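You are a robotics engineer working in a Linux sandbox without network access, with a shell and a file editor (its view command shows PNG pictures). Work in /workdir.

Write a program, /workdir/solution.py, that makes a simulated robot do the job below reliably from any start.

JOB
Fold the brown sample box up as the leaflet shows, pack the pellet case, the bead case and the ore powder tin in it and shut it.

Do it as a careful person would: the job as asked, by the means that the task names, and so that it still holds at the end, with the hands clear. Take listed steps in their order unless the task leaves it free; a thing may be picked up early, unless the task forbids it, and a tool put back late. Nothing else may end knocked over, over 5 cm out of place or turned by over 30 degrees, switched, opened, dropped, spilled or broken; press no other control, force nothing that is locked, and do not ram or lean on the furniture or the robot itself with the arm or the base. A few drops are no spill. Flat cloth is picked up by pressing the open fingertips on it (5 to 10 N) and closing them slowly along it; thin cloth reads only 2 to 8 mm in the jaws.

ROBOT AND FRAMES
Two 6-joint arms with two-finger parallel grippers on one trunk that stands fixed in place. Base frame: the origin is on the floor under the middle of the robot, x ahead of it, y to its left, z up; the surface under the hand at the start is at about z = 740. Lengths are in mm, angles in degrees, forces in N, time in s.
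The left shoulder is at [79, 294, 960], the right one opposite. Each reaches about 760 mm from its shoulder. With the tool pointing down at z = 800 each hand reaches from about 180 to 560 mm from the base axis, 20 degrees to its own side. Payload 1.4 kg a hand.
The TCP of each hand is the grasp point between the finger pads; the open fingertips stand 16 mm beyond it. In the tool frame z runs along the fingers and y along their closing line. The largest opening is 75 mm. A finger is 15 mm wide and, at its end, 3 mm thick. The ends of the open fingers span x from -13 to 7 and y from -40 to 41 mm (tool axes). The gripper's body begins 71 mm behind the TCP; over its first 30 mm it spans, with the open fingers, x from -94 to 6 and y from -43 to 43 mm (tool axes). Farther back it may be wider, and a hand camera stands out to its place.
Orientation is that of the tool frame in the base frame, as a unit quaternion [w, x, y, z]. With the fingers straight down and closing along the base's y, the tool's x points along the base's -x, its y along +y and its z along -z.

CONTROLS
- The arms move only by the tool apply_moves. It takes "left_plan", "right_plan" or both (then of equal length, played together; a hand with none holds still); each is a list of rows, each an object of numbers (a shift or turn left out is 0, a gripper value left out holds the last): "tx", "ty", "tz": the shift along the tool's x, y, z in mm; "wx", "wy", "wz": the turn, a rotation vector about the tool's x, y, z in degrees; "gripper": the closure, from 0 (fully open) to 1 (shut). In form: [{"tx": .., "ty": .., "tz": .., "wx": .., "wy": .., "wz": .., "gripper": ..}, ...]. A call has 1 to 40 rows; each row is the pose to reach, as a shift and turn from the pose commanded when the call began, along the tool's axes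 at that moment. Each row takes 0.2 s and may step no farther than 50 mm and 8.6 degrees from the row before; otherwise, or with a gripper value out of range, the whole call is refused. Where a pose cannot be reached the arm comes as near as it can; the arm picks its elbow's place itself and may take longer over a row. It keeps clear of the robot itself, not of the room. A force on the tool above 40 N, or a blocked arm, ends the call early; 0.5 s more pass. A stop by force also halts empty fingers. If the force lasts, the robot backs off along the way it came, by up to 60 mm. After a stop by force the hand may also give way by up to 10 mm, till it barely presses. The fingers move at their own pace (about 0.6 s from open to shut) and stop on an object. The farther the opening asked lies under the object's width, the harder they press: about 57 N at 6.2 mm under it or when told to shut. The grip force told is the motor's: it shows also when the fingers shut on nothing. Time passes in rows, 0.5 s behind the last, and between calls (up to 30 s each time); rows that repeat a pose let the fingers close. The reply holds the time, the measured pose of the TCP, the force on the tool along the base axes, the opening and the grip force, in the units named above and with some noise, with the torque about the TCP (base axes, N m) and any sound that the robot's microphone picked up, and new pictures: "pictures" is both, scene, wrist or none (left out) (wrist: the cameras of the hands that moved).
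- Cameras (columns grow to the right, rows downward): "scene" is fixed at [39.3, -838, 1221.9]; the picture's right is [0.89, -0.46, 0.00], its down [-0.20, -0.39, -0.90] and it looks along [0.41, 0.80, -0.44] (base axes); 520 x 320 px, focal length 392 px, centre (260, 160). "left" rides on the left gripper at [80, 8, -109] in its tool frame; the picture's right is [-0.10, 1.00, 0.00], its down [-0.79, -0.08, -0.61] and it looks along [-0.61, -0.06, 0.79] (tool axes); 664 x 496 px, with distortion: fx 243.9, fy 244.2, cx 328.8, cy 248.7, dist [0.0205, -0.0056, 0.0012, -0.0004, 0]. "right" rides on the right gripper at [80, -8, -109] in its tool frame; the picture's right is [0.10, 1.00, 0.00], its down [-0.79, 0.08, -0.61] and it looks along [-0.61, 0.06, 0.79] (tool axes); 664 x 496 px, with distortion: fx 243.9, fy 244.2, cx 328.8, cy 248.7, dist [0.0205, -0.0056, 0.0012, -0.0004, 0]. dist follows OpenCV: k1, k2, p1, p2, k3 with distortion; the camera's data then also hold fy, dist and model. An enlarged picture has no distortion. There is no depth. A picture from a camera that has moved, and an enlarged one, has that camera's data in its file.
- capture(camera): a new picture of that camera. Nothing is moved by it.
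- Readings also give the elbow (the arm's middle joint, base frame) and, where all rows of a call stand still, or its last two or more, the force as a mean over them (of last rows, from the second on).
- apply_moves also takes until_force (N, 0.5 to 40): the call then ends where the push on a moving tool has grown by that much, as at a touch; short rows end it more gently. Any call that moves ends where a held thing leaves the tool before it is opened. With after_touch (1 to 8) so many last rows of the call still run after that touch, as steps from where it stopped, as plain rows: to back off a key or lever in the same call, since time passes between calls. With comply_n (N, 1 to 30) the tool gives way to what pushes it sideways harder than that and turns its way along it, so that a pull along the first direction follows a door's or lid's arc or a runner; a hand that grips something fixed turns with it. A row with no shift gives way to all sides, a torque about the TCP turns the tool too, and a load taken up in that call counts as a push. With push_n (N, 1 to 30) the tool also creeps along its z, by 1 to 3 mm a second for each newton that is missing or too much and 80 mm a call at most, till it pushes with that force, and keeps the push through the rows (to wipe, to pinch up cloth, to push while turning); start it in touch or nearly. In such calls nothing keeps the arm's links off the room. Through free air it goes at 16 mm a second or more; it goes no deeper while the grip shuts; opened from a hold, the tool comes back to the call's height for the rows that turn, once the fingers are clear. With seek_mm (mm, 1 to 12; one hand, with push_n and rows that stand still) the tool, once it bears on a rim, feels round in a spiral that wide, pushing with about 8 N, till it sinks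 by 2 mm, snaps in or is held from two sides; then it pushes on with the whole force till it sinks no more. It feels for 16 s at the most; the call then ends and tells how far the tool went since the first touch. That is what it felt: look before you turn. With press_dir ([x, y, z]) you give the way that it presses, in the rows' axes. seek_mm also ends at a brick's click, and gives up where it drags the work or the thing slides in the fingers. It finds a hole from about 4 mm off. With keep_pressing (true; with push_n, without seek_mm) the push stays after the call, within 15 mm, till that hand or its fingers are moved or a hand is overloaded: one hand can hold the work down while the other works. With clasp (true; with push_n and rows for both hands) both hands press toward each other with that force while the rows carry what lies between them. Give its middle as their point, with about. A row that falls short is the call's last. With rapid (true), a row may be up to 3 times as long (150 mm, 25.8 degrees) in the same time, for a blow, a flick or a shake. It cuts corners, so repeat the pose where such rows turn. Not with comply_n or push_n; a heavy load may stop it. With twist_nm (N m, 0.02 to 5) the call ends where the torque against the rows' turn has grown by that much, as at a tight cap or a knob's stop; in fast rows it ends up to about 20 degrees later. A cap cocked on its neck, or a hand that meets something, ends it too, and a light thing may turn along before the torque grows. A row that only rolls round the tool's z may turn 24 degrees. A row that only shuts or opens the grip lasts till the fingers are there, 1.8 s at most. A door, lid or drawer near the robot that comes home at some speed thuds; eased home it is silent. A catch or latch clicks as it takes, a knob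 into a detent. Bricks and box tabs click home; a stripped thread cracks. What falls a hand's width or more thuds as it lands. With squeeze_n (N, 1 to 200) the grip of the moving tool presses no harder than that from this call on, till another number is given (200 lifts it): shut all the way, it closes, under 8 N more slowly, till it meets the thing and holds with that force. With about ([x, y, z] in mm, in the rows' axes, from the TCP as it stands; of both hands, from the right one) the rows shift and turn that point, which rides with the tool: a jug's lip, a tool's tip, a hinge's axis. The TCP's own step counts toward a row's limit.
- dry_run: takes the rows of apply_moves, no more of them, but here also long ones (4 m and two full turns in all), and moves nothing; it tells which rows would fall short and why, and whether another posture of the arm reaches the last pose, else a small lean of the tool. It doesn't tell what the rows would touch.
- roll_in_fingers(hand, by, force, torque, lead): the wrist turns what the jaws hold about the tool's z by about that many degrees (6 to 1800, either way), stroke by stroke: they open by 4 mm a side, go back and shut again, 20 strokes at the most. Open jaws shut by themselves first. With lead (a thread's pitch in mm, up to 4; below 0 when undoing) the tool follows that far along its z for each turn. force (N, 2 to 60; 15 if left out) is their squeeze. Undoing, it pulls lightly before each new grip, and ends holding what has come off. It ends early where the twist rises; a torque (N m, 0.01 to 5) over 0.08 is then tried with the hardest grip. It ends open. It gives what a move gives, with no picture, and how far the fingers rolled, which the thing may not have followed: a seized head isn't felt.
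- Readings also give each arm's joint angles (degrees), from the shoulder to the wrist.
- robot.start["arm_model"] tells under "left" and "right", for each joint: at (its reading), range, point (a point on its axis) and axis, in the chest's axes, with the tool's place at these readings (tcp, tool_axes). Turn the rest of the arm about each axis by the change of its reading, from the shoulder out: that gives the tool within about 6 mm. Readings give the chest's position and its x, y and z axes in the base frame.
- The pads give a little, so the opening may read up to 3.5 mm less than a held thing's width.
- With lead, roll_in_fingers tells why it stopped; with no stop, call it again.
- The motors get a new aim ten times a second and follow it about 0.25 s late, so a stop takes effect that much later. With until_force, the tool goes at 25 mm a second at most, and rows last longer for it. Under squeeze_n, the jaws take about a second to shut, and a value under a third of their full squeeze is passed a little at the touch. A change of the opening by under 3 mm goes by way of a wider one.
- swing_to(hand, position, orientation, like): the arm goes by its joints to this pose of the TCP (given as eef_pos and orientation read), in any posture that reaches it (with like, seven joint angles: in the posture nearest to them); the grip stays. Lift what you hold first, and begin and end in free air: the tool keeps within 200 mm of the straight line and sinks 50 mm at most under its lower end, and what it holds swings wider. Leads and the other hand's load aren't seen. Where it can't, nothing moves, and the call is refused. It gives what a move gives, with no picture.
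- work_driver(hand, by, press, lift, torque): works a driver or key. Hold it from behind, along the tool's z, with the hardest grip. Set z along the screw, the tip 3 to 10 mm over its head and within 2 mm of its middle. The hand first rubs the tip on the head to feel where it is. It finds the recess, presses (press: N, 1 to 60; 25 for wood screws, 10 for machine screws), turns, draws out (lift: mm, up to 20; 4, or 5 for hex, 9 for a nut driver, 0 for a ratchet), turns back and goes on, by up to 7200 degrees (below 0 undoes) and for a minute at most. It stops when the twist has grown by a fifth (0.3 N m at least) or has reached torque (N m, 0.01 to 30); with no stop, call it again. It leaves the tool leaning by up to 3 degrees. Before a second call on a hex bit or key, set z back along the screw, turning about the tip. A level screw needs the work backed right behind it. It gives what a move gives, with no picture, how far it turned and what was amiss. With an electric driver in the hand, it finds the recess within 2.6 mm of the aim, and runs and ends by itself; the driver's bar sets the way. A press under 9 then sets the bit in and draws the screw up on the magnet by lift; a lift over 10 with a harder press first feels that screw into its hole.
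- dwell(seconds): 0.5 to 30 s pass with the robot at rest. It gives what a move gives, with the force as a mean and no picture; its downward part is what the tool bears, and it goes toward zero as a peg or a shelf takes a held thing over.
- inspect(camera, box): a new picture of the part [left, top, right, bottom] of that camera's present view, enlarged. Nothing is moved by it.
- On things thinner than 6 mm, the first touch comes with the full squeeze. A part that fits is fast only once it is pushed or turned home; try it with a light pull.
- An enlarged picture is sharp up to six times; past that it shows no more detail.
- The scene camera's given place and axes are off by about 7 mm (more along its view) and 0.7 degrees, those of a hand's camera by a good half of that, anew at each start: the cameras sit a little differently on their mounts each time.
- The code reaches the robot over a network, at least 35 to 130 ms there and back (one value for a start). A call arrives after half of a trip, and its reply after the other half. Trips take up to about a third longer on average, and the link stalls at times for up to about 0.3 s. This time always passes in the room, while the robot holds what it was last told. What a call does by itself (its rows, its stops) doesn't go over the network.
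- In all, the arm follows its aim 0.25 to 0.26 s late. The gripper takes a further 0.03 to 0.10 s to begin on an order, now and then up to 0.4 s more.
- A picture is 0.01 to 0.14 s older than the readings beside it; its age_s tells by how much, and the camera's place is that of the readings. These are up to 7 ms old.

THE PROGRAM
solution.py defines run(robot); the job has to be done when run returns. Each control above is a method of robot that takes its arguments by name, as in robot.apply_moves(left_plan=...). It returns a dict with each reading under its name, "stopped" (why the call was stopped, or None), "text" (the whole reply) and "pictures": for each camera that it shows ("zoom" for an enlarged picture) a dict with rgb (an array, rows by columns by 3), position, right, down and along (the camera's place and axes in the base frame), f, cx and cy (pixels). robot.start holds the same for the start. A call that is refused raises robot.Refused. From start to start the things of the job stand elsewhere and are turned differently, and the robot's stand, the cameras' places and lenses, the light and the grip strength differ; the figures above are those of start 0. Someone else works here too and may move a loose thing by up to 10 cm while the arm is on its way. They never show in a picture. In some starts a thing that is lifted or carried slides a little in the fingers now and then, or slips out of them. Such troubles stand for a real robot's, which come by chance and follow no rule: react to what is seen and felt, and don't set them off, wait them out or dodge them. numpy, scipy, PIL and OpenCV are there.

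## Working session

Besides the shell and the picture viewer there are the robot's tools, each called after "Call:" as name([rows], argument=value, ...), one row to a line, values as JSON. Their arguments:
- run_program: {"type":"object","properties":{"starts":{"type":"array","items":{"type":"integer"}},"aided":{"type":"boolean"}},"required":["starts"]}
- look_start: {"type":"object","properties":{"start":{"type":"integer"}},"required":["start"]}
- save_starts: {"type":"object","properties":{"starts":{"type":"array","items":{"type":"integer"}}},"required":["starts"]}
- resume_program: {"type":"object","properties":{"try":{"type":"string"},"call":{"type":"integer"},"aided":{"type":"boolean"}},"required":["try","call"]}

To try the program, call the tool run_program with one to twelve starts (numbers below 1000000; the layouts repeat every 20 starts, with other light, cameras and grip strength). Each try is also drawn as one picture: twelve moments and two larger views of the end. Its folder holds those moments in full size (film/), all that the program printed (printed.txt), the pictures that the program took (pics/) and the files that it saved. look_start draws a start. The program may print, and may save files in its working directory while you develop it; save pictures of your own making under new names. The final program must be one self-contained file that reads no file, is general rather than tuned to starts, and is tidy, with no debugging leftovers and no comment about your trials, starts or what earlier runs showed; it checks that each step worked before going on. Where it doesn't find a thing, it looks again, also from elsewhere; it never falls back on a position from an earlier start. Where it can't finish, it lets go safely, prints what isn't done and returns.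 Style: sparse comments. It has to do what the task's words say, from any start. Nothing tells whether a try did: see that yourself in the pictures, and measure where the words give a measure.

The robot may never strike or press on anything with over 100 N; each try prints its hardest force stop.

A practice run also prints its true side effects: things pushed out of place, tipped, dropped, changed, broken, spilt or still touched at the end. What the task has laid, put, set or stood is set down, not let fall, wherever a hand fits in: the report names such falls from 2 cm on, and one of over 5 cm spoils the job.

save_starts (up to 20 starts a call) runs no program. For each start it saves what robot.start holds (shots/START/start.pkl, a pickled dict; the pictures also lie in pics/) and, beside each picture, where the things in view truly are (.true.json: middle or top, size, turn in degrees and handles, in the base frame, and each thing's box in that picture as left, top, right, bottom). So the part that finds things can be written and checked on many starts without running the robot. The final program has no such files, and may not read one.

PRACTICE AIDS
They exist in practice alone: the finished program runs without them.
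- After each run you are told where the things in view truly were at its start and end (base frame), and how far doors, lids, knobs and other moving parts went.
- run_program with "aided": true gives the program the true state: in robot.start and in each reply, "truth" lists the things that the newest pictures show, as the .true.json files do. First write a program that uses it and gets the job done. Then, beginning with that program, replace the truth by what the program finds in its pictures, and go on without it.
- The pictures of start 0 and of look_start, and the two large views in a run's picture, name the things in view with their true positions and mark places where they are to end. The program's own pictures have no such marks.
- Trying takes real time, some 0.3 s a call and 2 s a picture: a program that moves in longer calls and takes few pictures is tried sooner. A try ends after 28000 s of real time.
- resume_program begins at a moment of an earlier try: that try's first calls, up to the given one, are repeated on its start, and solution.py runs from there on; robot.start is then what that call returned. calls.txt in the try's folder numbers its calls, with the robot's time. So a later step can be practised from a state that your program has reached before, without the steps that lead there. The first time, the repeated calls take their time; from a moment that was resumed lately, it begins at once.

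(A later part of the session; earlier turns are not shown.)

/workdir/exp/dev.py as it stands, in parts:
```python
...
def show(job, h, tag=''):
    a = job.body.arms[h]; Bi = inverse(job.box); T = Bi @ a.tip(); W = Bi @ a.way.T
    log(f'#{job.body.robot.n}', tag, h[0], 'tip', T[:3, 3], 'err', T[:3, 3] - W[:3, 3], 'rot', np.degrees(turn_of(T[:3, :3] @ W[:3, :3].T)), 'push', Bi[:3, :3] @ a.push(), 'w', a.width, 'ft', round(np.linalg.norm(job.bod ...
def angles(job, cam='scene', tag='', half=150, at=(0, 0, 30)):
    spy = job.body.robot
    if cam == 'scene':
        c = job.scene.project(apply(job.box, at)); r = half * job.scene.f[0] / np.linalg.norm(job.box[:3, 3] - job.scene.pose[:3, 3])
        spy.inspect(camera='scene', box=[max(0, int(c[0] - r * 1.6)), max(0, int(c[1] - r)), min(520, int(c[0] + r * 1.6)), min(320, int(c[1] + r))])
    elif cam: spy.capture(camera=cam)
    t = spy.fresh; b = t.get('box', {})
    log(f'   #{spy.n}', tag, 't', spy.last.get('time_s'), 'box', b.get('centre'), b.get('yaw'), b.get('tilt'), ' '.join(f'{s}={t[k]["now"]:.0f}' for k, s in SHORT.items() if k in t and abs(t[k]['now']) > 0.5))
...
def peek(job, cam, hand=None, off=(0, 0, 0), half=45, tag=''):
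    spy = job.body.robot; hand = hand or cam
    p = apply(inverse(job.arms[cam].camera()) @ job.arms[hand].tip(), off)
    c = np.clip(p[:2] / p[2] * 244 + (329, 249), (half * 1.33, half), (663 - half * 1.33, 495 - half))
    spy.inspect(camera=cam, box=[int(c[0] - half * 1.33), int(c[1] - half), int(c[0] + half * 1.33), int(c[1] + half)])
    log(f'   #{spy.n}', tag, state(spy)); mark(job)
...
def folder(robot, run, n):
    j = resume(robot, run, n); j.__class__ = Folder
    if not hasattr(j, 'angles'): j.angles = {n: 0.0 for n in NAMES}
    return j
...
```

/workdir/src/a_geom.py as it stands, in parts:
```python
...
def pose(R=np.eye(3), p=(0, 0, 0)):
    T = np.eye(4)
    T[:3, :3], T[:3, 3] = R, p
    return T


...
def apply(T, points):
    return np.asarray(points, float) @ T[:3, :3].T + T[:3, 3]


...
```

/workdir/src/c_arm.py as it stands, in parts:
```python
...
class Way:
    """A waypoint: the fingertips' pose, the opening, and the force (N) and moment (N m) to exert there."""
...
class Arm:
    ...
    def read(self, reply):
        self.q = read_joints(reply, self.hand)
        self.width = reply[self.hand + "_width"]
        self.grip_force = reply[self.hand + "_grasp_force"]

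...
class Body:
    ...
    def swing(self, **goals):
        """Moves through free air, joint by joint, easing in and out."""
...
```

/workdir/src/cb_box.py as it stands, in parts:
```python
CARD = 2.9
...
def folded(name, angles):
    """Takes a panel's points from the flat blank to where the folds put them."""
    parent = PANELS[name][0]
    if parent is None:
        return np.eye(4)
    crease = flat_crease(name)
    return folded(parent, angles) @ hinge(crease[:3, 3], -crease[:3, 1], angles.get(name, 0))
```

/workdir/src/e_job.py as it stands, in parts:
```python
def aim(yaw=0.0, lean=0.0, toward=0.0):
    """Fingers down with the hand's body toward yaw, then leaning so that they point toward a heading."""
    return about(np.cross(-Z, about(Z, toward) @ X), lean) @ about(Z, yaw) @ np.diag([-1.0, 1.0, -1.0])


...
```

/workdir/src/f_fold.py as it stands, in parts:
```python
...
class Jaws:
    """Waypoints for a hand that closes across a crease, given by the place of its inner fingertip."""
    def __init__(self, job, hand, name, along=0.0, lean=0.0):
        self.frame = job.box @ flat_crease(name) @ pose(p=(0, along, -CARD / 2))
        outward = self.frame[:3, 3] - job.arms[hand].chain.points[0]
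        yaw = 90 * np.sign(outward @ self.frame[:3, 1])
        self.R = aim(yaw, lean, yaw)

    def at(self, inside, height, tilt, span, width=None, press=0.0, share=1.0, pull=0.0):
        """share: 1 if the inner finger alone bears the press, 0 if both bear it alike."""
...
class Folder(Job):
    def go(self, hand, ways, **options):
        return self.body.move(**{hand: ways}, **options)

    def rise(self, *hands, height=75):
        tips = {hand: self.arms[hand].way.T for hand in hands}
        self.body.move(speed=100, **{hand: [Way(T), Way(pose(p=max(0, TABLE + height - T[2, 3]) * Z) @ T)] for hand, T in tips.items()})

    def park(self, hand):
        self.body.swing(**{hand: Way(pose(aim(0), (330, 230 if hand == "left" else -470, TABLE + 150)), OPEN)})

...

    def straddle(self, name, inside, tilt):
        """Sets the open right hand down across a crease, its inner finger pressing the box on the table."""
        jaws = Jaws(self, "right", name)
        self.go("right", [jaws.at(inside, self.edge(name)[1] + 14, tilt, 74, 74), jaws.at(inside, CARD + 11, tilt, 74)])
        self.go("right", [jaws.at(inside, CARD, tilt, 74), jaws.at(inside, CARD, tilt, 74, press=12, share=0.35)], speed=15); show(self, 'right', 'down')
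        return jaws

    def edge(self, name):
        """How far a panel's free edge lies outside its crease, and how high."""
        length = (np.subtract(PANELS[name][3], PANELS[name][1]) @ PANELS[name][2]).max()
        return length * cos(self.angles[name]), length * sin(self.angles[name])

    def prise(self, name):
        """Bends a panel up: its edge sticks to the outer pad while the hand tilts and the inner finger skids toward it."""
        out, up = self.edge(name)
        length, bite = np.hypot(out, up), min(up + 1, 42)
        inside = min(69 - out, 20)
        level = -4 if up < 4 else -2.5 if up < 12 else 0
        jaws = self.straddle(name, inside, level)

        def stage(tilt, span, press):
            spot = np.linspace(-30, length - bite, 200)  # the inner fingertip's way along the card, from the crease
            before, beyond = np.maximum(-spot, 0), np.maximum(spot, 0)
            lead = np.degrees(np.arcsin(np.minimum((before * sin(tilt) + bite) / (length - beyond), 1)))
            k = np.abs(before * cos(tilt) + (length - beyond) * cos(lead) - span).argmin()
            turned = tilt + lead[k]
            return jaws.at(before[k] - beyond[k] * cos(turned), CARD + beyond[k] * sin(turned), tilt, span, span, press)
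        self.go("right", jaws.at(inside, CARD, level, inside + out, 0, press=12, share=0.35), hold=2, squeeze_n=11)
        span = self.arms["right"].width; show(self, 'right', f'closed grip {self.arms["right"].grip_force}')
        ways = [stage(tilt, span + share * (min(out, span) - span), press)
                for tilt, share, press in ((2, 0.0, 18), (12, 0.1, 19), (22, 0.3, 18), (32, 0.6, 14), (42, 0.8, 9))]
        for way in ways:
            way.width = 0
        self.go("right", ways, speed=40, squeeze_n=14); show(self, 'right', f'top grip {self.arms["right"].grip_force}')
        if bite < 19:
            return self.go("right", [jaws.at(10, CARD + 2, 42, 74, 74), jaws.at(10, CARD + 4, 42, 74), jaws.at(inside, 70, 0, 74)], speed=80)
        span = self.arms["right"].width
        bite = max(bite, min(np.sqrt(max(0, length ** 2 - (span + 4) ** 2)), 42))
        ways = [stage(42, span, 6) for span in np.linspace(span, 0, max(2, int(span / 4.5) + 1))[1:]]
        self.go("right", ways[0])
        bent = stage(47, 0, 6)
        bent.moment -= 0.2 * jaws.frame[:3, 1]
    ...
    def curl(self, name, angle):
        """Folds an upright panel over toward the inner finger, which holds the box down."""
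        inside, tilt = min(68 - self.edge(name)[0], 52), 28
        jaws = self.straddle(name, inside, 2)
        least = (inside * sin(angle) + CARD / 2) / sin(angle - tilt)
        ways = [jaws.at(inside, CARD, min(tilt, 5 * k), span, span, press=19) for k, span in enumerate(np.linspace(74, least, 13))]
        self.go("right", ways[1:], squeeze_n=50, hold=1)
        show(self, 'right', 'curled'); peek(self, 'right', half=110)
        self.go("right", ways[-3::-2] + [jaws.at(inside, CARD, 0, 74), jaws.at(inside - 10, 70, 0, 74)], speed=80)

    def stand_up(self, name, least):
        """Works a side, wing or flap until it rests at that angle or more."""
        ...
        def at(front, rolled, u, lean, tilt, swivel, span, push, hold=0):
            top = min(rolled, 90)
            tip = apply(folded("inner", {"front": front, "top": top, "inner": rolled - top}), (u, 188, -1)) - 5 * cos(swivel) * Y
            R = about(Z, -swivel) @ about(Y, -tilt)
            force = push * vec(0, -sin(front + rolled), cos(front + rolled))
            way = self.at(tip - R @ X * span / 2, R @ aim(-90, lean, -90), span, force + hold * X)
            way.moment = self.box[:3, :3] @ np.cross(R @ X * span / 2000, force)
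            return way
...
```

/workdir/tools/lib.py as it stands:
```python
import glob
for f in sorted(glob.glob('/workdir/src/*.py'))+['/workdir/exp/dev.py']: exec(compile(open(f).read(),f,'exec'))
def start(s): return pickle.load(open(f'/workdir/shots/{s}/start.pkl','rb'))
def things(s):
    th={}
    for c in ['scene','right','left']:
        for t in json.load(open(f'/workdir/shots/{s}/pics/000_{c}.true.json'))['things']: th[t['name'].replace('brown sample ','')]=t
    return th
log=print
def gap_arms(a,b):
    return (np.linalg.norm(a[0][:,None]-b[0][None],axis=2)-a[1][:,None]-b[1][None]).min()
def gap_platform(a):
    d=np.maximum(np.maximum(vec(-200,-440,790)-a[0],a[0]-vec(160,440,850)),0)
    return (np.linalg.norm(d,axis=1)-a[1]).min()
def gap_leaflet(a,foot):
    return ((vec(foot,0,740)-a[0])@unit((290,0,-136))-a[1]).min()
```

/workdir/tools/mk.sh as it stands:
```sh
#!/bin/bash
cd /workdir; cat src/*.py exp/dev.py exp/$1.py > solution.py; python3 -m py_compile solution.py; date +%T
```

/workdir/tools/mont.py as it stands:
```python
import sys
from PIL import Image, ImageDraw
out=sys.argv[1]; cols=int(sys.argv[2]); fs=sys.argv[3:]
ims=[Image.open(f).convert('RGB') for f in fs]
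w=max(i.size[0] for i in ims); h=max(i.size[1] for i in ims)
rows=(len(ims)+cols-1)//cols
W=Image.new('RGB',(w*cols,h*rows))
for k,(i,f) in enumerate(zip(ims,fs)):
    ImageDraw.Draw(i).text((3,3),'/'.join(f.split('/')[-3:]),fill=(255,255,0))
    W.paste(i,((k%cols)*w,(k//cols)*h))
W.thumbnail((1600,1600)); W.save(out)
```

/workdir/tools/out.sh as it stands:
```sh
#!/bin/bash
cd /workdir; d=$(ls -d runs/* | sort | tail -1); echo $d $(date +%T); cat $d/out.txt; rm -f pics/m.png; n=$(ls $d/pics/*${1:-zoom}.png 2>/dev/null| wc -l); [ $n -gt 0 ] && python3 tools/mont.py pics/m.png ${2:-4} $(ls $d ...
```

Call:
resume_program(try="041_start0", call=279, aided=true)

```text
start 0: the program ran to its end; ended at 534 s after 22 calls; force stops 0; side effects: none; picture: runs/045_start0/film.png
truly, at the start (base frame, mm): brown sample box middle [387.0, -86.0, 741.0], turned -175.0 degrees; pellet case middle [370.0, 231.0, 749.0], turned 29.0 degrees; brown sample box inside top [387.0, -88.0, 743.0], turned -175.0 degrees; bead case middle [542.0, 243.0, 749.0], turned -145.0 degrees; ore powder tin middle [607.0, 152.0, 749.0], turned -128.0 degrees; brown sample box inner wall middle [371.0, 88.0, 741.0], turned to -0.0 degrees (shut 90.0, open 0.0); brown sample box right side middle [277.0, -96.0, 741.0], turned to -0.0 degrees (shut 90.0, open 0.0); brown sample box right front ear middle [266.0, 18.0, 741.0], turned to -0.0 degrees (shut 90.0, open 0.0); brown sample box wall top middle [374.0, 59.0, 741.0], turned to -0.0 degrees (shut 90.0, open 0.0); brown sample box front wall middle [376.0, 29.0, 741.0], turned to -0.0 degrees (shut 90.0, open 0.0); brown sample box right back ear middle [288.0, -211.0, 741.0], turned to 0.0 degrees (shut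 90.0, open 0.0); brown sample box left front ear middle [486.0, 39.0, 741.0], turned to -0.0 degrees (shut 90.0, open 0.0); brown sample box back wall middle [398.0, -201.0, 741.0], turned to -0.0 degrees (shut 90.0, open 0.0); brown sample box left side middle [497.0, -76.0, 741.0], turned to -0.0 degrees (shut 90.0, open 0.0); brown sample box right lid wing middle [308.0, -324.0, 741.0], turned to 0.0 degrees (shut 90.0, open 0.0); brown sample box left back ear middle [508.0, -190.0, 741.0], turned to 0.0 degrees (shut 90.0, open 0.0)
truly, at the end (base frame, mm): brown sample box middle [386.0, -93.0, 742.0], turned -179.0 degrees; pellet case middle [370.0, 231.0, 749.0], turned 29.0 degrees; brown sample box inside top [386.0, -95.0, 743.0], turned -179.0 degrees; bead case middle [542.0, 243.0, 749.0], turned -145.0 degrees; ore powder tin middle [607.0, 152.0, 749.0], turned -128.0 degrees; brown sample box right lid wing middle [291.0, -324.0, 747.0], turned to 15.9 degrees (shut 90.0, open 0.0); brown sample box lid middle [390.0, -319.0, 741.0], turned to 0.0 degrees (shut 90.0, open 0.0); brown sample box lid flap middle [392.0, -425.0, 742.0], turned to 0.3 degrees (shut 90.0, open 0.0); brown sample box right back ear middle [332.0, -181.0, 769.0], turned to 87.8 degrees (shut 90.0, open 0.0); brown sample box left lid wing middle [471.0, -321.0, 762.0], turned to 86.7 degrees (shut 90.0, open 0.0); brown sample box back wall middle [388.0, -209.0, 742.0], turned to -0.1 degrees (shut 90.0, open 0.0); brown sample box left back ear middle [442.0, -179.0, 768.0], turned to 87.8 degrees (shut 90.0, open 0.0); brown sample box right side middle [302.0, -94.0, 768.0], turned to 88.7 degrees (shut 90.0, open 0.0); brown sample box wall top middle [385.0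, -7.0, 795.0], turned to 80.1 degrees (shut 90.0, open 0.0); brown sample box front wall middle [385.0, -4.0, 768.0], turned to 89.6 degrees (shut 90.0, open 0.0); brown sample box inner wall middle [385.0, -11.0, 770.0], turned to 99.0 degrees (shut 90.0, open 0.0)
truly, parts that move: brown sample box inner wall turns from 90 (shut) to 0 (open) degrees: -0 at the start, -0 to 99 on the way, 99 at the end; brown sample box right side turns from 90 (shut) to 0 (open) degrees: -0 at the start, -0 to 88.7 on the way, 88.7 at the end; brown sample box right front ear turns from 90 (shut) to 0 (open) degrees: -0 at the start, -0 to -0 on the way, -0 at the end; brown sample box wall top turns from 90 (shut) to 0 (open) degrees: -0 at the start, -0 to 80.1 on the way, 80.1 at the end; brown sample box front wall turns from 90 (shut) to 0 (open) degrees: -0 at the start, -0 to 89.6 on the way, 89.6 at the end; brown sample box right back ear turns from 90 (shut) to 0 (open) degrees: 0 at the start, 0 to 87.8 on the way, 87.8 at the end; brown sample box left front ear turns from 90 (shut) to 0 (open) degrees: -0 at the start, -0 to -0 on the way, -0 at the end; brown sample box back wall turns from 90 (shut) to 0 (open) degrees: -0 at the start, -0.1 to -0 on the way, -0.1 at the end
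```

```bash
cd /workdir && tools/out.sh zoom 4
```

```text
runs/045_start0 03:22:58
#283 pressed grip 3.7 r tip [ -92.7 -237.5    2. ] err [-1.5  3.5  0.8] rot [1.4 0.8 0.4] push [  1.6   0.1 -19.9] w 64.8 ft 24
   #284  t 519.3 box [385.0, -92.0, 742.0] -179.0 0 Rs=88.7 Rbe=87.8 Lbe=87.8 fw=89.6 top=80.1 iw=99 Rw=0.7 Lw=86.8
#285 3 grip 8.2 r tip [ -92.6 -237.7    5.3] err [-1.5  3.3  0.8] rot [1.7 0.5 0.1] push [  0.5  -0.1 -21.7] w 64.3 ft 26
   #286  t 520.8 box [385.0, -92.0, 742.0] -179.0 0 Rs=88.7 Rbe=87.8 Lbe=87.8 fw=89.6 top=80.1 iw=99 Rw=9.1 Lw=86.8
#287 8 grip 9.7 r tip [ -92.1 -238.     8.3] err [-1.5  3.   0.9] rot [ 1.8  0.6 -0.1] push [  0.3  -0.2 -21.2] w 63.6 ft 24
   #288  t 522.2 box [385.0, -92.0, 742.0] -179.0 0 Rs=88.7 Rbe=87.8 Lbe=87.8 fw=89.6 top=80.1 iw=99 Rw=16.7 Lw=86.8
#289 13 grip 9.7 r tip [ -91.4 -237.9   11. ] err [-1.5  3.1  0.9] rot [ 1.5  0.3 -0.1] push [  0.4  -0.5 -19.1] w 62.9 ft 24
   #290  t 523.8 box [385.0, -92.0, 742.0] -179.0 0 Rs=88.7 Rbe=87.8 Lbe=87.8 fw=89.6 top=80.1 iw=99 Rw=23.7 Lw=86.8
#291 19 grip 7.0 r tip [ -90.9 -238.1   14.1] err [-2.5  2.9  1. ] rot [ 1.6  1.1 -0.3] push [  0.1  -0.4 -16.4] w 59.5 ft 20
   #292  t 525.4 box [385.0, -92.0, 742.0] -179.0 0 Rs=88.7 Rbe=87.8 Lbe=87.8 fw=89.6 top=80.1 iw=99 Rw=32.7 Lw=86.8
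#293 26 grip 4.7 r tip [ -91.5 -237.7   16.5] err [-5.1  3.3  0.2] rot [1.1 1.8 0. ] push [  0.8  -0.7 -11.7] w 53.3 ft 10
   #294  t 526.7 box [386.0, -92.0, 742.0] -179.0 0 Rs=88.7 Rbe=87.8 Lbe=87.8 fw=89.6 top=80.1 iw=99 Rw=40 Lw=86.8
#295 34 grip 0.0 r tip [ -87.6 -237.6   16.3] err [-4.2  3.4 -3.1] rot [0.9 1.5 0. ] push [ 1.5 -1.  -8. ] w 41.8 ft 8
   #296  t 527.9 box [386.0, -92.0, 742.0] -179.0 0 Rs=88.7 Rbe=87.8 Lbe=87.8 fw=89.6 top=80.1 iw=99 Rw=15.9 Lw=86.7
#297 42 grip 0.1 r tip [ -75.5 -238.8    9.2] err [  4.4   2.2 -12.6] rot [ 0.3 -0.7 -0.5] push [ 1.2 -1.1 -5.4] w 12.7 ft 5
   #298  t 530.1 box [386.0, -93.0, 742.0] -179.0 0 Rs=88.7 Ls=90.6 Rbe=87.8 Lbe=87.8 fw=89.6 top=80.1 Rw=15.9 Lw=86.7
   #301 OBS t 533.8 box [386.0, -93.0, 742.0] -179.0 0 Rs=88.7 Rbe=87.8 Lbe=87.8 fw=89.6 top=80.1 iw=99 Rw=15.9 Lw=86.7
```

```bash
cd /workdir && python3 - <<'E'
s=open('src/f_fold.py').read()
a=s.index("    def straddle("); b=s.index("    def edge(")
s=s[:a]+'''    def straddle(self, name, inside, tilt):
        """Sets the open right hand down across a crease, its inner finger just touching the card."""
        jaws = Jaws(self, "right", name)
        self.go("right", [jaws.at(inside, self.edge(name)[1] + 18, tilt, 74, 74), jaws.at(inside, 13, tilt, 74)])
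        self.go("right", jaws.at(inside, CARD, tilt, 74, press=1), speed=14); show(self, 'right', 'down')
        return jaws

'''+s[b:]
s=s.replace("level = -4 if up < 4 else -2.5 if up < 12 else 0","level = -3 if up < 8 else -1")
s=s.replace('''self.go("right", jaws.at(inside, CARD, level, inside + out, 0, press=12, share=0.35), hold=2, squeeze_n=11)''',
'''pinch = [jaws.at(inside, CARD, level, inside + out, 0, press, pull=pull) for press, pull in [(4, 0)] * 3 + [(15, -3)]]
        self.go("right", pinch, squeeze_n=5)''')
s=s.replace("tilt, span, span, press)\n","tilt, span, span, press, pull=-press / 6)\n")
s=s.replace("((2, 0.0, 18), (12, 0.1, 19), (22, 0.3, 18), (32, 0.6, 14), (42, 0.8, 9))","((2, 0.0, 17), (12, 0.1, 17), (22, 0.3, 17), (32, 0.6, 15), (42, 0.8, 11))").replace("speed=40, squeeze_n=14","speed=40, squeeze_n=12")
s=s.replace('''        self.go("right", ways[1:], squeeze_n=50, hold=1)''','''        self.go("right", ways, squeeze_n=50, hold=1)''')
open('src/f_fold.py','w').write(s)
E
cat > exp/e17.py <<'E'
def run(robot):
    j = folder(robot, '041', 279)
    for n in ('near wing', 'flap'):
        j.stand_up(n, 80)
    j.park('right'); j.observe('right'); angles(j, half=200, at=(0, -120, 30))
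E
python3 tools/pre.py e17; tools/mk.sh e17
```

```text
checked; leads over limit: {(4, 120, 96, 31): 2.4}
03:23:25
```

Call:
resume_program(try="041_start0", call=279, aided=true)

```text
start 0: the program ran to its end; ended at 646 s after 71 calls; force stops 0; side effects: none; picture: runs/046_start0/film.png
truly, at the start (base frame, mm): brown sample box middle [387.0, -86.0, 741.0], turned -175.0 degrees; pellet case middle [370.0, 231.0, 749.0], turned 29.0 degrees; brown sample box inside top [387.0, -88.0, 743.0], turned -175.0 degrees; bead case middle [542.0, 243.0, 749.0], turned -145.0 degrees; ore powder tin middle [607.0, 152.0, 749.0], turned -128.0 degrees; brown sample box inner wall middle [371.0, 88.0, 741.0], turned to -0.0 degrees (shut 90.0, open 0.0); brown sample box right side middle [277.0, -96.0, 741.0], turned to -0.0 degrees (shut 90.0, open 0.0); brown sample box right front ear middle [266.0, 18.0, 741.0], turned to -0.0 degrees (shut 90.0, open 0.0); brown sample box wall top middle [374.0, 59.0, 741.0], turned to -0.0 degrees (shut 90.0, open 0.0); brown sample box front wall middle [376.0, 29.0, 741.0], turned to -0.0 degrees (shut 90.0, open 0.0); brown sample box right back ear middle [288.0, -211.0, 741.0], turned to 0.0 degrees (shut 90.0, open 0.0); brown sample box left front ear middle [486.0, 39.0, 741.0], turned to -0.0 degrees (shut 90.0, open 0.0); brown sample box back wall middle [398.0, -201.0, 741.0], turned to -0.0 degrees (shut 90.0, open 0.0); brown sample box left side middle [497.0, -76.0, 741.0], turned to -0.0 degrees (shut 90.0, open 0.0); brown sample box right lid wing middle [308.0, -324.0, 741.0], turned to 0.0 degrees (shut 90.0, open 0.0); brown sample box left back ear middle [508.0, -190.0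, 741.0], turned to 0.0 degrees (shut 90.0, open 0.0)
truly, at the end (base frame, mm): brown sample box middle [392.0, -92.0, 742.0], turned -178.0 degrees; pellet case middle [370.0, 231.0, 749.0], turned 29.0 degrees; brown sample box inside top [392.0, -93.0, 743.0], turned -178.0 degrees; bead case middle [542.0, 243.0, 749.0], turned -145.0 degrees; ore powder tin middle [607.0, 152.0, 749.0], turned -128.0 degrees; brown sample box lid flap middle [401.0, -402.0, 764.0], turned to 89.0 degrees (shut 90.0, open 0.0); brown sample box right lid wing middle [318.0, -324.0, 762.0], turned to 85.3 degrees (shut 90.0, open 0.0); brown sample box lid middle [399.0, -318.0, 741.0], turned to 0.0 degrees (shut 90.0, open 0.0); chute middle [293.0, -673.0, 765.0], turned -90.0 degrees; chute middle [378.0, -673.0, 765.0], turned 90.0 degrees; brown sample box left lid wing middle [486.0, -319.0, 761.0], turned to 67.7 degrees (shut 90.0, open 0.0); brown sample box wall top middle [390.0, -6.0, 795.0], turned to 80.1 degrees (shut 90.0, open 0.0); brown sample box front wall middle [390.0, -2.0, 768.0], turned to 89.5 degrees (shut 90.0, open 0.0); brown sample box inner wall middle [390.0, -9.0, 770.0], turned to 99.0 degrees (shut 90.0, open 0.0); chute middle [293.0, -721.0, 765.0], turned -90.0 degrees; chute middle [378.0, -721.0, 765.0], turned -90.0 degrees
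truly, parts that move: brown sample box inner wall turns from 90 (shut) to 0 (open) degrees: -0 at the start, -0 to 99 on the way, 99 at the end; brown sample box right side turns from 90 (shut) to 0 (open) degrees: -0 at the start, -0 to 88.7 on the way, 88.7 at the end; brown sample box right front ear turns from 90 (shut) to 0 (open) degrees: -0 at the start, -0 to -0 on the way, -0 at the end; brown sample box wall top turns from 90 (shut) to 0 (open) degrees: -0 at the start, -0 to 80.1 on the way, 80.1 at the end; brown sample box front wall turns from 90 (shut) to 0 (open) degrees: -0 at the start, -0 to 89.6 on the way, 89.5 at the end; brown sample box right back ear turns from 90 (shut) to 0 (open) degrees: 0 at the start, 0 to 87.8 on the way, 87.5 at the end; brown sample box left front ear turns from 90 (shut) to 0 (open) degrees: -0 at the start, -0 to -0 on the way, -0 at the end; brown sample box back wall turns from 90 (shut) to 0 (open) degrees: -0 at the start, -0.2 to -0 on the way, -0 at the end
```

```bash
cd /workdir && tools/out.sh zoom 3 | sed 's/Rs=.*iw=99//'
```

```text
runs/046_start0 03:27:39
   #281 OBS t 514.3 box [385.0, -92.0, 742.0] -179.0 0  Rw=0.7 Lw=86.8
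#283 down r tip [ -99.8 -236.6    2.2] err [-4.3  4.4  1.3] rot [1.3 0.8 0.2] push [ 0.8  0.6 -7.5] w 73.9 ft 13
#284 closed grip 4.6 r tip [ -95.2 -237.6    2.6] err [-4.   3.4  1.4] rot [1.6 1.5 0. ] push [  1.8   0.9 -21.6] w 61.2 ft 27
#285 top grip 0.0 r tip [ -79.7 -237.7   14.4] err [12.6  3.3 -4.8] rot [ 0.9 -2.5 -0.8] push [-1.8 -0.9 -9.1] w 31.4 ft 11
   #287 OBS t 526.9 box [382.0, -93.0, 742.0] 180.0 0  Rw=8.7 Lw=86.7
#289 down r tip [ -99.1 -237.     2. ] err [-3.5  4.   1.1] rot [1.2 0.8 0.5] push [ 0.8  0.6 -7.6] w 73.4 ft 16
#290 closed grip 7.1 r tip [ -94.1 -237.4    2.2] err [-3.1  3.6  1. ] rot [1.8 1.4 0.1] push [  1.8   1.  -22. ] w 62.2 ft 28
#291 top grip 0.0 r tip [ -82.6 -238.6   11.9] err [ 7.7  2.4 -7.2] rot [ 0.5 -1.3 -0.2] push [-0.3 -0.8 -7.6] w 21.4 ft 8
   #293 OBS t 539.5 box [385.0, -92.0, 741.0] -179.0 0  Rw=19.9 Lw=86.6
#295 down r tip [ -98.8 -238.8    3.8] err [-3.2  2.2  1.5] rot [1.1 0.8 0.1] push [ 0.7  1.3 -9.7] w 73.7 ft 13
#296 closed grip 5.7 r tip [ -95.7 -239.5    3.7] err [-5.7  1.5  1.3] rot [ 1.4  1.8 -0. ] push [  1.9   1.4 -22.4] w 58.8 ft 25
#297 top grip 1.5 r tip [ -88.1 -239.3   19. ] err [-0.8  1.7  0.8] rot [ 0.8  0.6 -0.1] push [ 0.3 -0.5 -8.5] w 42.7 ft 11
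   #299 OBS t 551.9 box [386.0, -90.0, 742.0] -179.0 0  Rw=33.5 Lw=86.5
#301 down r tip [ -98.9 -237.7    3.5] err [-3.3  3.3  1.2] rot [0.9 0.6 0.2] push [ 0.6  0.9 -7.6] w 73.7 ft 14
#302 closed grip 2.1 r tip [ -85.8 -238.9    2.7] err [1.7 2.1 0.3] rot [ 1.4  0.4 -0.1] push [  1.4   0.6 -19.3] w 43.2 ft 22
#303 top grip 13.5 r tip [ -71.6 -238.5    5.4] err [ 10.1   2.5 -10.5] rot [ 1.2 -2.4 -0.4] push [-0.5 -1.  -6.9] w 2.6 ft 10
#305 bent grip 56.6 r tip [ -71.2 -238.8    5.6] err [5.  2.2 0.4] rot [ 1.2 -0.5 -0.4] push [-2.5 -0.3 -8.2] w 1.9 ft 10
   #306  t 563.0 box [387.0, -90.0, 742.0] -178.0 0 Rs=88.7 Ls=90.5 Rbe=87.7 Lbe=87.6 fw=89.6 top=80.1 Rw=135.6 Lw=86.4
   #309 OBS t 568.4 box [389.0, -89.0, 742.0] -178.0 0  Rw=73.8 Lw=86.4
#311 down r tip [ -66.5 -238.2    5. ] err [-2.9  2.8  0.8] rot [0.8 0.5 0.2] push [ 0.   0.2 -6.9] w 73.9 ft 11
#312 curled r tip [ -45.4 -239.     7.7] err [-12.2   2.    1.3] rot [ 1.1  3.3 -0. ] push [  0.2   0.1 -13.2] w 14.9 ft 16
   #313  t 577.2 box [388.0, -89.0, 742.0] -178.0 0 Rs=88.7 Ls=90.5 Rbe=87.7 Lbe=87.6 fw=89.6 top=80.1 Rw=163.3 Lw=86.4
   #315 OBS t 582.1 box [389.0, -89.0, 742.0] -178.0 0  Rw=85.4 Lw=86.4
   #318 OBS t 588.8 box [389.0, -89.0, 742.0] -178.0 0 Ls=90.5 Rbe=87.7 Lbe=87.6 fw=89.6 top=80.1 iw=99 Rw=85.4 Lw=86.4
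#320 down r tip [  -1.4 -323.4    2.8] err [-1.4  3.6  1.8] rot [0.9 0.4 0.1] push [-0.3 -0.7 -5.7] w 74.2 ft 7
#321 closed grip 4.1 r tip [   1.4 -323.8    1.3] err [ 1.4 -2.1  0. ] rot [-0.4 -0.2 -0.2] push [  0.4   1.6 -14.8] w 60.2 ft 17
#322 top grip 0.1 r tip [  11.1 -312.6   17. ] err [11.1  9.8 -1.6] rot [ 2.5 -3.4 -1.8] push [ 0.7 -0.8 -9.1] w 37.9 ft 18
   #324 OBS t 600.9 box [389.0, -91.0, 742.0] -178.0 0 Ls=90.4 Rbe=87.7 Lbe=87.6 fw=89.6 top=80.1 iw=99 Rw=85.4 Lw=67.7 flap=18.4
#326 down r tip [  -1.  -323.5    1.7] err [-1.   3.5 -0.5] rot [0.7 0.5 0.3] push [-0.3 -0.7 -5.3] w 73.9 ft 6
#327 closed grip 5.8 r tip [  -0.2 -319.8    1.7] err [-0.2  0.8 -0.6] rot [ 0.9 -0.1 -0.2] push [  0.5   1.2 -13.9] w 60.2 ft 17
#328 top grip 3.8 r tip [   0.3 -311.1   19.6] err [0.3 6.3 1.6] rot [0.7 0.6 0.1] push [  1.   -1.4 -12.2] w 43.7 ft 14
   #330 OBS t 612.7 box [389.0, -89.0, 742.0] -178.0 0 Ls=90.4 Rbe=87.5 Lbe=87.4 fw=89.5 top=80.1 iw=99 Rw=85.3 Lw=67.7 flap=37.2
#332 down r tip [  -1.8 -323.4    1.4] err [-1.8  3.6 -0.8] rot [0.9 0.6 0.2] push [-0.2 -0.7 -4.9] w 73.7 ft 7
#333 closed grip 0.3 r tip [  -0.7 -309.8    1.3] err [-0.7  7.5 -1.1] rot [ 1.9  0.1 -0.2] push [  0.2   0.6 -14.5] w 44.2 ft 18
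#334 top grip 32.8 r tip [   0.  -305.3    6.8] err [ 0.  10.8 -8.3] rot [1.8 0.5 0.2] push [  0.7  -1.9 -11.6] w 2.4 ft 15
#336 bent grip 56.8 r tip [   0.1 -306.     6.5] err [0.1 2.9 2.5] rot [-0.6  0.4  0.1] push [ 0.6 -1.4 -7. ] w 1.9 ft 10
   #337  t 623.5 box [389.0, -92.0, 742.0] -178.0 0 Ls=90.4 Rbe=87.5 Lbe=87.4 fw=89.5 top=80.1 iw=99 Rw=85.3 Lw=65.4 flap=138.1
   #340 OBS t 628.7 box [392.0, -91.0, 741.0] -178.0 0 Ls=90.4 Rbe=87.5 Lbe=87.4 fw=89.5 top=80.1 iw=99 Rw=85.3 Lw=67.7 flap=75
#342 down r tip [  -1.6 -291.8    3.7] err [-1.6  3.2 -0.5] rot [ 0.8  0.5 -0.1] push [-0.1 -1.2 -4.2] w 73.9 ft 6
#343 curled r tip [  -0.4 -262.2    6.8] err [-0.4  2.3  0.4] rot [ 0.8  0.7 -0.2] push [  0.5  -0.7 -18.4] w 14.2 ft 24
   #344  t 637.0 box [392.0, -92.0, 741.0] -178.0 0 Rs=88.7 Ls=90.4 Rbe=87.5 Lbe=87.4 fw=89.5 top=80.1 Rw=85.3 Lw=67.7 flap=169.4
   #346 OBS t 642.1 box [392.0, -92.0, 742.0] -178.0 0 Ls=90.4 Rbe=87.5 Lbe=87.4 fw=89.5 top=80.1 iw=99 Rw=85.3 Lw=67.7 flap=89
   #349 OBS t 645.5 box [392.0, -92.0, 742.0] -178.0 0 fw=89.5 top=80.1 iw=99 Rw=85.3 Lw=67.7 flap=89
   #350  t 645.5 box [392.0, -92.0, 742.0] -178.0 0 fw=90 top=80 iw=99 Rw=85 Lw=68 flap=89
```

```bash
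cd /workdir
python3 - <<'E'
s=open('src/f_fold.py').read()
s=s.replace('''        yaw = 90 * np.sign(outward @ self.frame[:3, 1])
''','''        yaw = 90 * np.sign((job.box[:3, 1] if "wing" in name else outward) @ self.frame[:3, 1])
''')
s+='''
    def hold_front(self):
        """The left fingers fork over the front wall and press it down; the upper one is a ramp into the box."""
        jaws = Jaws(self, "left", "front")
        self.body.swing(left=jaws.at(18, 95, -40, 34, 34))
        self.go("left", [jaws.at(18, 58, -40, 34), jaws.at(12, 54, -40, 17, 17), jaws.at(11.5, 51, -40, 17, press=12, share=0)], squeeze_n=200)
        show(self, 'left', 'fork')

    def raise_back(self):
        """Lifts the lid by its flap until the back wall stands against the sides."""
        jaws, flap = Jaws(self, "right", "flap", along=-30), self.angles["flap"]

        def holding(back, width=None, out=0.0):
            bent = min(flap, 140 - back)
            v, z = apply(folded("flap", {"back": back, "flap": bent}), (0, -336 - out, CARD / 2))[1:]
            way = jaws.at(v + 310, z, back + bent - 90, 0, width)
            return way
        self.body.swing(right=holding(0, 36, 55))
        self.go("right", [holding(0), holding(0, 0)], hold=2, squeeze_n=200)
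        self.go("right", [holding(back) for back in (10, 20, 30, 40, 50)], speed=90); show(self, 'right'); peek(self, 'left', half=200)
        self.go("right", [holding(back) for back in (60, 70, 80, 91)], speed=90); show(self, 'right'); show(self, 'left'); peek(self, 'left', half=200); angles(self, half=200, at=(0, -50, 100))
        self.go("right", [holding(back) for back in (80, 70, 60, 50)] + [holding(50, 36)] * 2 + [holding(50, 36, 50)], speed=90)
        self.observe("left")

    def shut_lid(self):
        def behind(turned, gap=6.0, push=0.0):
            back = min(turned, 90)
            T = folded("lid", {"back": back, "lid": turned - back})
            R = aim(-90, np.interp(turned, (50, 90, 180), (55, 45, 20)), 90)
            return self.at(apply(T, (0, -280, -gap)), R, 0, push * T[:3, 2])
        first = self.angles["back"]
        self.body.swing(right=Way(pose(p=80 * Z) @ behind(first, 40).T, 0))
        self.go("right", behind(first, 40))
        self.go("right", [behind(a, push=0.8) for a in np.arange(first, 91, 10)], speed=90)
        for a in (105, 125, 140, 155, 162, 168, 174, 180):
            self.go("right", behind(a, 4, 1.5 if a < 150 else 3)); show(self, 'right', a); peek(self, 'left', half=200); angles(self, half=130, at=(0, 0, 60))
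        self.go("left", Way(self.arms["left"].way.T))
        self.go("left", Way(self.arms["left"].way.T @ pose(p=-40 * Z))); peek(self, 'left', half=200)
        for f in (6, 14):
            self.go("right", behind(180, 2, f)); show(self, 'right', f); peek(self, 'left', half=200)
        self.go("right", [behind(180, 2), behind(172, 2), behind(150, 2)], speed=30)
        self.observe("left")
'''
open('src/f_fold.py','w').write(s)
E
cat > exp/e19.py <<'E'
def run(robot):
    j = folder(robot, '046', 349)
    j.stand_up('far wing', 80)
    j.hold_front(); j.raise_back(); j.shut_lid()
E
python3 tools/pre.py e19
```

```text
Traceback (most recent call last):
  File "/workdir/tools/pre.py", line 47, in <module>
    run(None); print('checked; leads over limit:',worst)
    ~~~^^^^^^
  File "e19", line 4, in run
    exec(compile(open(f'/workdir/exp/{sys.argv[1]}.py').read(),sys.argv[1],'exec'))
                        ^^^^^^^^^^^^^^
  File "/workdir/src/f_fold.py", line 223, in raise_back
    self.go("right", [holding(back) for back in (60, 70, 80, 91)], speed=90); show(self, 'right'); show(self, 'left'); peek(self, 'left', half=200); angles(self, half=200, at=(0, -50, 100))
    ~~~~~~~^^^^^^^^^^^^^^^^^^^^^^^^^^^^^^^^^^^^^^^^^^^^^^^^^^^^^^^^^^^^^^^^^
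  File "/workdir/src/f_fold.py", line 31, in go
    return self.body.move(**{hand: ways}, **options)
           ~~~~~~~~~~~~~~^^^^^^^^^^^^^^^^^^^^^^^^^^^
  File "/workdir/src/c_arm.py", line 201, in move
    raise OutOfReach(f"the {hand} hand cannot reach {way.T[:3, 3].round()} {q}")
OutOfReach: the right hand cannot reach [ 372. -252.  960.] [ 29.8  29.   82.   86.5 135.4  30. ]
```

```bash
cd /workdir && sed -i 's/Jaws(self, "right", "flap", along=-30), self.angles/Jaws(self, "right", "flap", along=-10, lean=22), self.angles/' src/f_fold.py && python3 tools/pre.py e19
```

```text
checked; leads over limit: {(4, 223, 31): 4.3, (4, 224, 31): 2.3}
```

```bash
cd /workdir && tools/mk.sh e19
```

```text
03:30:04
```

Call:
resume_program(try="046_start0", call=349, aided=true)

```text
start 0: the program crashed; ended at 705 s after 25 calls; force stops 1, the hardest at 44 N; side effects: sample box front is still touched; sample box inner is still touched; sample box flap is still touched; picture: runs/047_start0/film.png
truly, at the start (base frame, mm): brown sample box middle [387.0, -86.0, 741.0], turned -175.0 degrees; pellet case middle [370.0, 231.0, 749.0], turned 29.0 degrees; brown sample box inside top [387.0, -88.0, 743.0], turned -175.0 degrees; bead case middle [542.0, 243.0, 749.0], turned -145.0 degrees; ore powder tin middle [607.0, 152.0, 749.0], turned -128.0 degrees; brown sample box inner wall middle [371.0, 88.0, 741.0], turned to -0.0 degrees (shut 90.0, open 0.0); brown sample box right side middle [277.0, -96.0, 741.0], turned to -0.0 degrees (shut 90.0, open 0.0); brown sample box right front ear middle [266.0, 18.0, 741.0], turned to -0.0 degrees (shut 90.0, open 0.0); brown sample box wall top middle [374.0, 59.0, 741.0], turned to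 -0.0 degrees (shut 90.0, open 0.0); brown sample box front wall middle [376.0, 29.0, 741.0], turned to -0.0 degrees (shut 90.0, open 0.0); brown sample box right back ear middle [288.0, -211.0, 741.0], turned to 0.0 degrees (shut 90.0, open 0.0); brown sample box left front ear middle [486.0, 39.0, 741.0], turned to -0.0 degrees (shut 90.0, open 0.0); brown sample box back wall middle [398.0, -201.0, 741.0], turned to -0.0 degrees (shut 90.0, open 0.0); brown sample box left side middle [497.0, -76.0, 741.0], turned to -0.0 degrees (shut 90.0, open 0.0); brown sample box right lid wing middle [308.0, -324.0, 741.0], turned to 0.0 degrees (shut 90.0, open 0.0); brown sample box left back ear middle [508.0, -190.0, 741.0], turned to 0.0 degrees (shut 90.0, open 0.0)
truly, at the end (base frame, mm): brown sample box middle [453.0, -64.0, 846.0], turned 170.0 degrees; pellet case middle [370.0, 231.0, 749.0], turned 29.0 degrees; brown sample box inside top [455.0, -64.0, 847.0], turned 170.0 degrees; ore powder tin middle [607.0, 152.0, 749.0], turned -128.0 degrees; brown sample box inner wall middle [438.0, 17.0, 817.0], turned to 91.8 degrees (shut 90.0, open 0.0); brown sample box front wall middle [435.0, 22.0, 814.0], turned to 89.5 degrees (shut 90.0, open 0.0); brown sample box lid flap middle [377.0, -331.0, 820.0], turned to 40.5 degrees (shut 90.0, open 0.0); brown sample box wall top middle [453.0, 36.0, 828.0], turned to 88.7 degrees (shut 90.0, open 0.0); brown sample box right front ear middle [399.0, 26.0, 855.0], turned to 89.6 degrees (shut 90.0, open 0.0); brown sample box lid middle [420.0, -243.0, 845.0], turned to -1.5 degrees (shut 90.0, open 0.0); brown sample box right side middle [412.0, -37.0, 919.0], turned to 89.0 degrees (shut 90.0, open 0.0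); brown sample box left lid wing middle [483.0, -268.0, 800.0], turned to 91.2 degrees (shut 90.0, open 0.0); brown sample box left side middle [527.0, -58.0, 798.0], turned to 90.2 degrees (shut 90.0, open 0.0); brown sample box right lid wing middle [374.0, -247.0, 915.0], turned to 85.0 degrees (shut 90.0, open 0.0); brown sample box right back ear middle [467.0, -107.0, 942.0], turned to 87.1 degrees (shut 90.0, open 0.0); brown sample box left back ear middle [541.0, -121.0, 863.0], turned to 87.0 degrees (shut 90.0, open 0.0)
truly, parts that move: brown sample box inner wall turns from 90 (shut) to 0 (open) degrees: -0 at the start, -0 to 99 on the way, 91.8 at the end; brown sample box right side turns from 90 (shut) to 0 (open) degrees: -0 at the start, -0 to 89 on the way, 89 at the end; brown sample box right front ear turns from 90 (shut) to 0 (open) degrees: -0 at the start, -0 to 89.6 on the way, 89.6 at the end; brown sample box wall top turns from 90 (shut) to 0 (open) degrees: -0 at the start, -0 to 88.7 on the way, 88.7 at the end; brown sample box front wall turns from 90 (shut) to 0 (open) degrees: -0 at the start, -0 to 89.6 on the way, 89.5 at the end; brown sample box right back ear turns from 90 (shut) to 0 (open) degrees: 0 at the start, 0 to 87.8 on the way, 87.1 at the end; brown sample box left front ear turns from 90 (shut) to 0 (open) degrees: -0 at the start, -0 to -0 on the way, -0 at the end; brown sample box back wall turns from 90 (shut) to 0 (open) degrees: -0 at the start, -14.8 to -0 on the way, -2.2 at the end
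Traceback (most recent call last):
  File "solution.py", line 973, in run
    j.hold_front(); j.raise_back(); j.shut_lid()
                                    ~~~~~~~~~~^^
  File "solution.py", line 859, in shut_lid
    self.go("right", behind(first, 40))
    ~~~~~~~^^^^^^^^^^^^^^^^^^^^^^^^^^^^
  File "solution.py", line 655, in go
    return self.body.move(**{hand: ways}, **options)
           ~~~~~~~~~~~~~~^^^^^^^^^^^^^^^^^^^^^^^^^^^
  File "solution.py", line 353, in move
    return self.play({hand: some[1:] + some[-1:] * hold for hand, some in rows.items()}, **options)
           ~~~~~~~~~^^^^^^^^^^^^^^^^^^^^^^^^^^^^^^^^^^^^^^^^^^^^^^^^^^^^^^^^^^^^^^^^^^^^^^^^^^^^^^^
  File "solution.py", line 328, in play
    raise Stopped("an arm was held up")
<run_path>.Stopped: an arm was held up
```

```bash
cd /workdir && tools/out.sh zoom 5 25 | sed 's/Rs=.*iw=[0-9.]*//'
```

```text
runs/047_start0 03:36:11
   #351 OBS t 651.2 box [392.0, -92.0, 742.0] -178.0 0 Ls=90.4 Rbe=87.5 Lbe=87.4 fw=89.5 top=80.1 Rw=85.3 Lw=67.7 flap=89
#353 down r tip [  61.8 -237.1    3.5] err [-3.   3.9 -0.7] rot [1.  0.6 0.4] push [ 0.8 -0.9 -3.4] w 73.9 ft 7
#354 curled r tip [  39.  -236.4    8. ] err [4.8 4.6 1.7] rot [ 0.8 -1.1  0.5] push [ -0.4  -0.1 -13.6] w 13.9 ft 14
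   #355  t 659.7 box [393.0, -92.0, 742.0] -178.0 0 Rs=88.7 Ls=90.3 Rbe=87.5 Lbe=87.4 top=80.1 Rw=85.3 Lw=166.6 flap=89
   #357 OBS t 664.8 box [393.0, -92.0, 742.0] -178.0 0 Ls=90.3 Rbe=87.5 Lbe=87.4 fw=89.5 top=80.1 Rw=85.3 Lw=91.6 flap=89
#360 fork l tip [-4.2 94.2 18.1] err [ -4.2   9.9 -27.4] rot [3.7 0.5 0.4] push [-0.9  1.2 -7. ] w 17.5 ft 8
   #363 >> stopped in row 7 (left hand): the held thing left the tool; the commanded pose is now the  []
   #364 >> stopped in row 2 (left hand): the held thing left the tool; the commanded pose is now the  []
#365  r tip [ -11.4 -230.6  198. ] err [ -1.4 -19.1  10.4] rot [-4.5 -0.3 -1.4] push [-3.2  7.7  1. ] w 1.9 ft 6
   #366  t 686.1 box [378.0, -65.0, 776.0] 179.0 23  lid=9 Rw=85.1 Lw=91.5 flap=106.9
#367  r tip [ -3.4 -78.4 246.1] err [  6.6 -12.9   7.3] rot [-0.3 -2.9  2.7] push [-3.4  4.4  1. ] w 2.2 ft 6
#367  l tip [ -8.7 103.2  10.6] err [ -8.7  18.9 -35. ] rot [ 6.4 -0.5 -1.4] push [-0.4  0.4 -3.7] w 18.7 ft 1
   #368  t 689.2 box [378.0, -65.0, 772.0] -180.0 19  lid=81.5 Rw=85.1 Lw=91.5 flap=41.5
   #369  t 689.2 box [378.0, -65.0, 772.0] -180.0 19  lid=82 Rw=85 Lw=92 flap=42
   #371 OBS t 693.6 box [379.0, -66.0, 776.0] -180.0 21  bw=-2.2 lid=38.3 Rw=85 Lw=91.5 flap=92.4
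   #372 >> stopped in row 18 (left hand): the held thing left the tool; the commanded pose is now the []
   #374 >> stopped in row 7 (right hand): the force on the tool passed its limit at 44 N (the reading []
```

View /workdir/runs/047_start0/film.png

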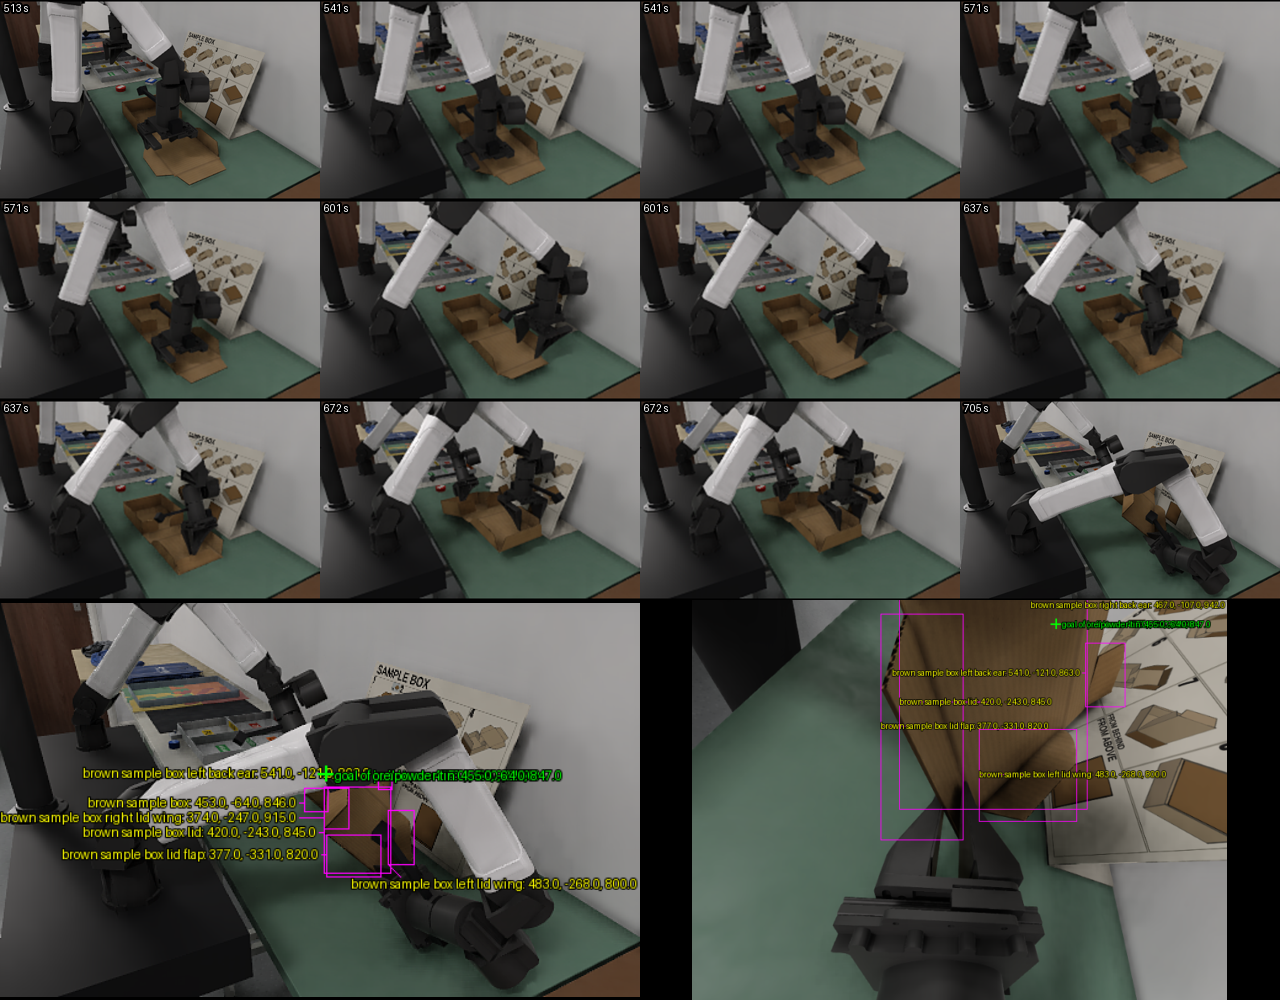

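```bash
cd /workdir && tail -30 runs/047_start0/calls.txt | cut -c1-250
sed -i 's/\[:90\]/[:200]/' exp/dev.py
python3 - <<'E'
s=open('src/f_fold.py').read()
a=s.index("    def hold_front("); b=s.index("    def raise_back(")
s=s[:a]+'''    def pin_floor(self, u, v):
        R = aim(0, 28, -90)
        self.body.swing(left=self.at((u, v, 85), R, 0))
        self.go("left", [self.at((u, v, 12), R), self.at((u, v, CARD + 1), R), self.at((u, v, CARD + 1), R, force=-12 * Z)])
        show(self, 'left', 'pin')

'''+s[b:]
s=s.replace('''        for a in (105, 125, 140, 155, 162, 168, 174, 180):
''','''        for a in (105, 125, 140, 155, 162, 168, 174, 180):
            if a == 140:
                R = aim(0, 40, -90)
                self.go("left", [Way(self.arms["left"].way.T), self.at((0, 62, 66), R), self.at((0, 115, 70), R)])
''').replace('''        self.go("left", Way(self.arms["left"].way.T))
        self.go("left", Way(self.arms["left"].way.T @ pose(p=-40 * Z))); peek(self, 'left', half=200)
''','').replace("; angles(self, half=130, at=(0, 0, 60))","")
open('src/f_fold.py','w').write(s)
E
cat > exp/e19.py <<'E'
def run(robot):
    j = folder(robot, '047', 357); j.rise('right')
    j.pin_floor(-15, 40); j.raise_back(); j.angles['back'] = j.angles['back'] if robot else 47
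    if j.angles['back'] > 30: j.shut_lid()
E
python3 tools/pre.py e19;  tools/mk.sh e19
```

```text
345 642.1 s apply_moves
346 642.1 s capture
347 643.1 s apply_moves
348 645.5 s apply_moves
349 645.6 s capture
350 651.2 s apply_moves
351 651.3 s capture
352 653.3 s apply_moves
353 654.7 s apply_moves
354 659.7 s apply_moves
355 659.7 s inspect
356 664.8 s apply_moves
357 664.8 s capture
358 665.8 s apply_moves
359 669.6 s apply_moves
360 672.5 s apply_moves
361 678.3 s apply_moves
362 681.1 s apply_moves
363 682.9 s apply_moves
364 683.7 s apply_moves
365 686.1 s apply_moves
366 686.2 s inspect
367 689.2 s apply_moves
368 689.3 s inspect
369 689.4 s inspect
370 693.6 s apply_moves
371 693.6 s capture
372 697.7 s apply_moves
373 703.1 s apply_moves
374 705.0 s apply_moves
checked; leads over limit: {(3, 222, 31): 4.3, (3, 223, 31): 2.3, (4, 234, 31): 6.8}
03:36:38
```

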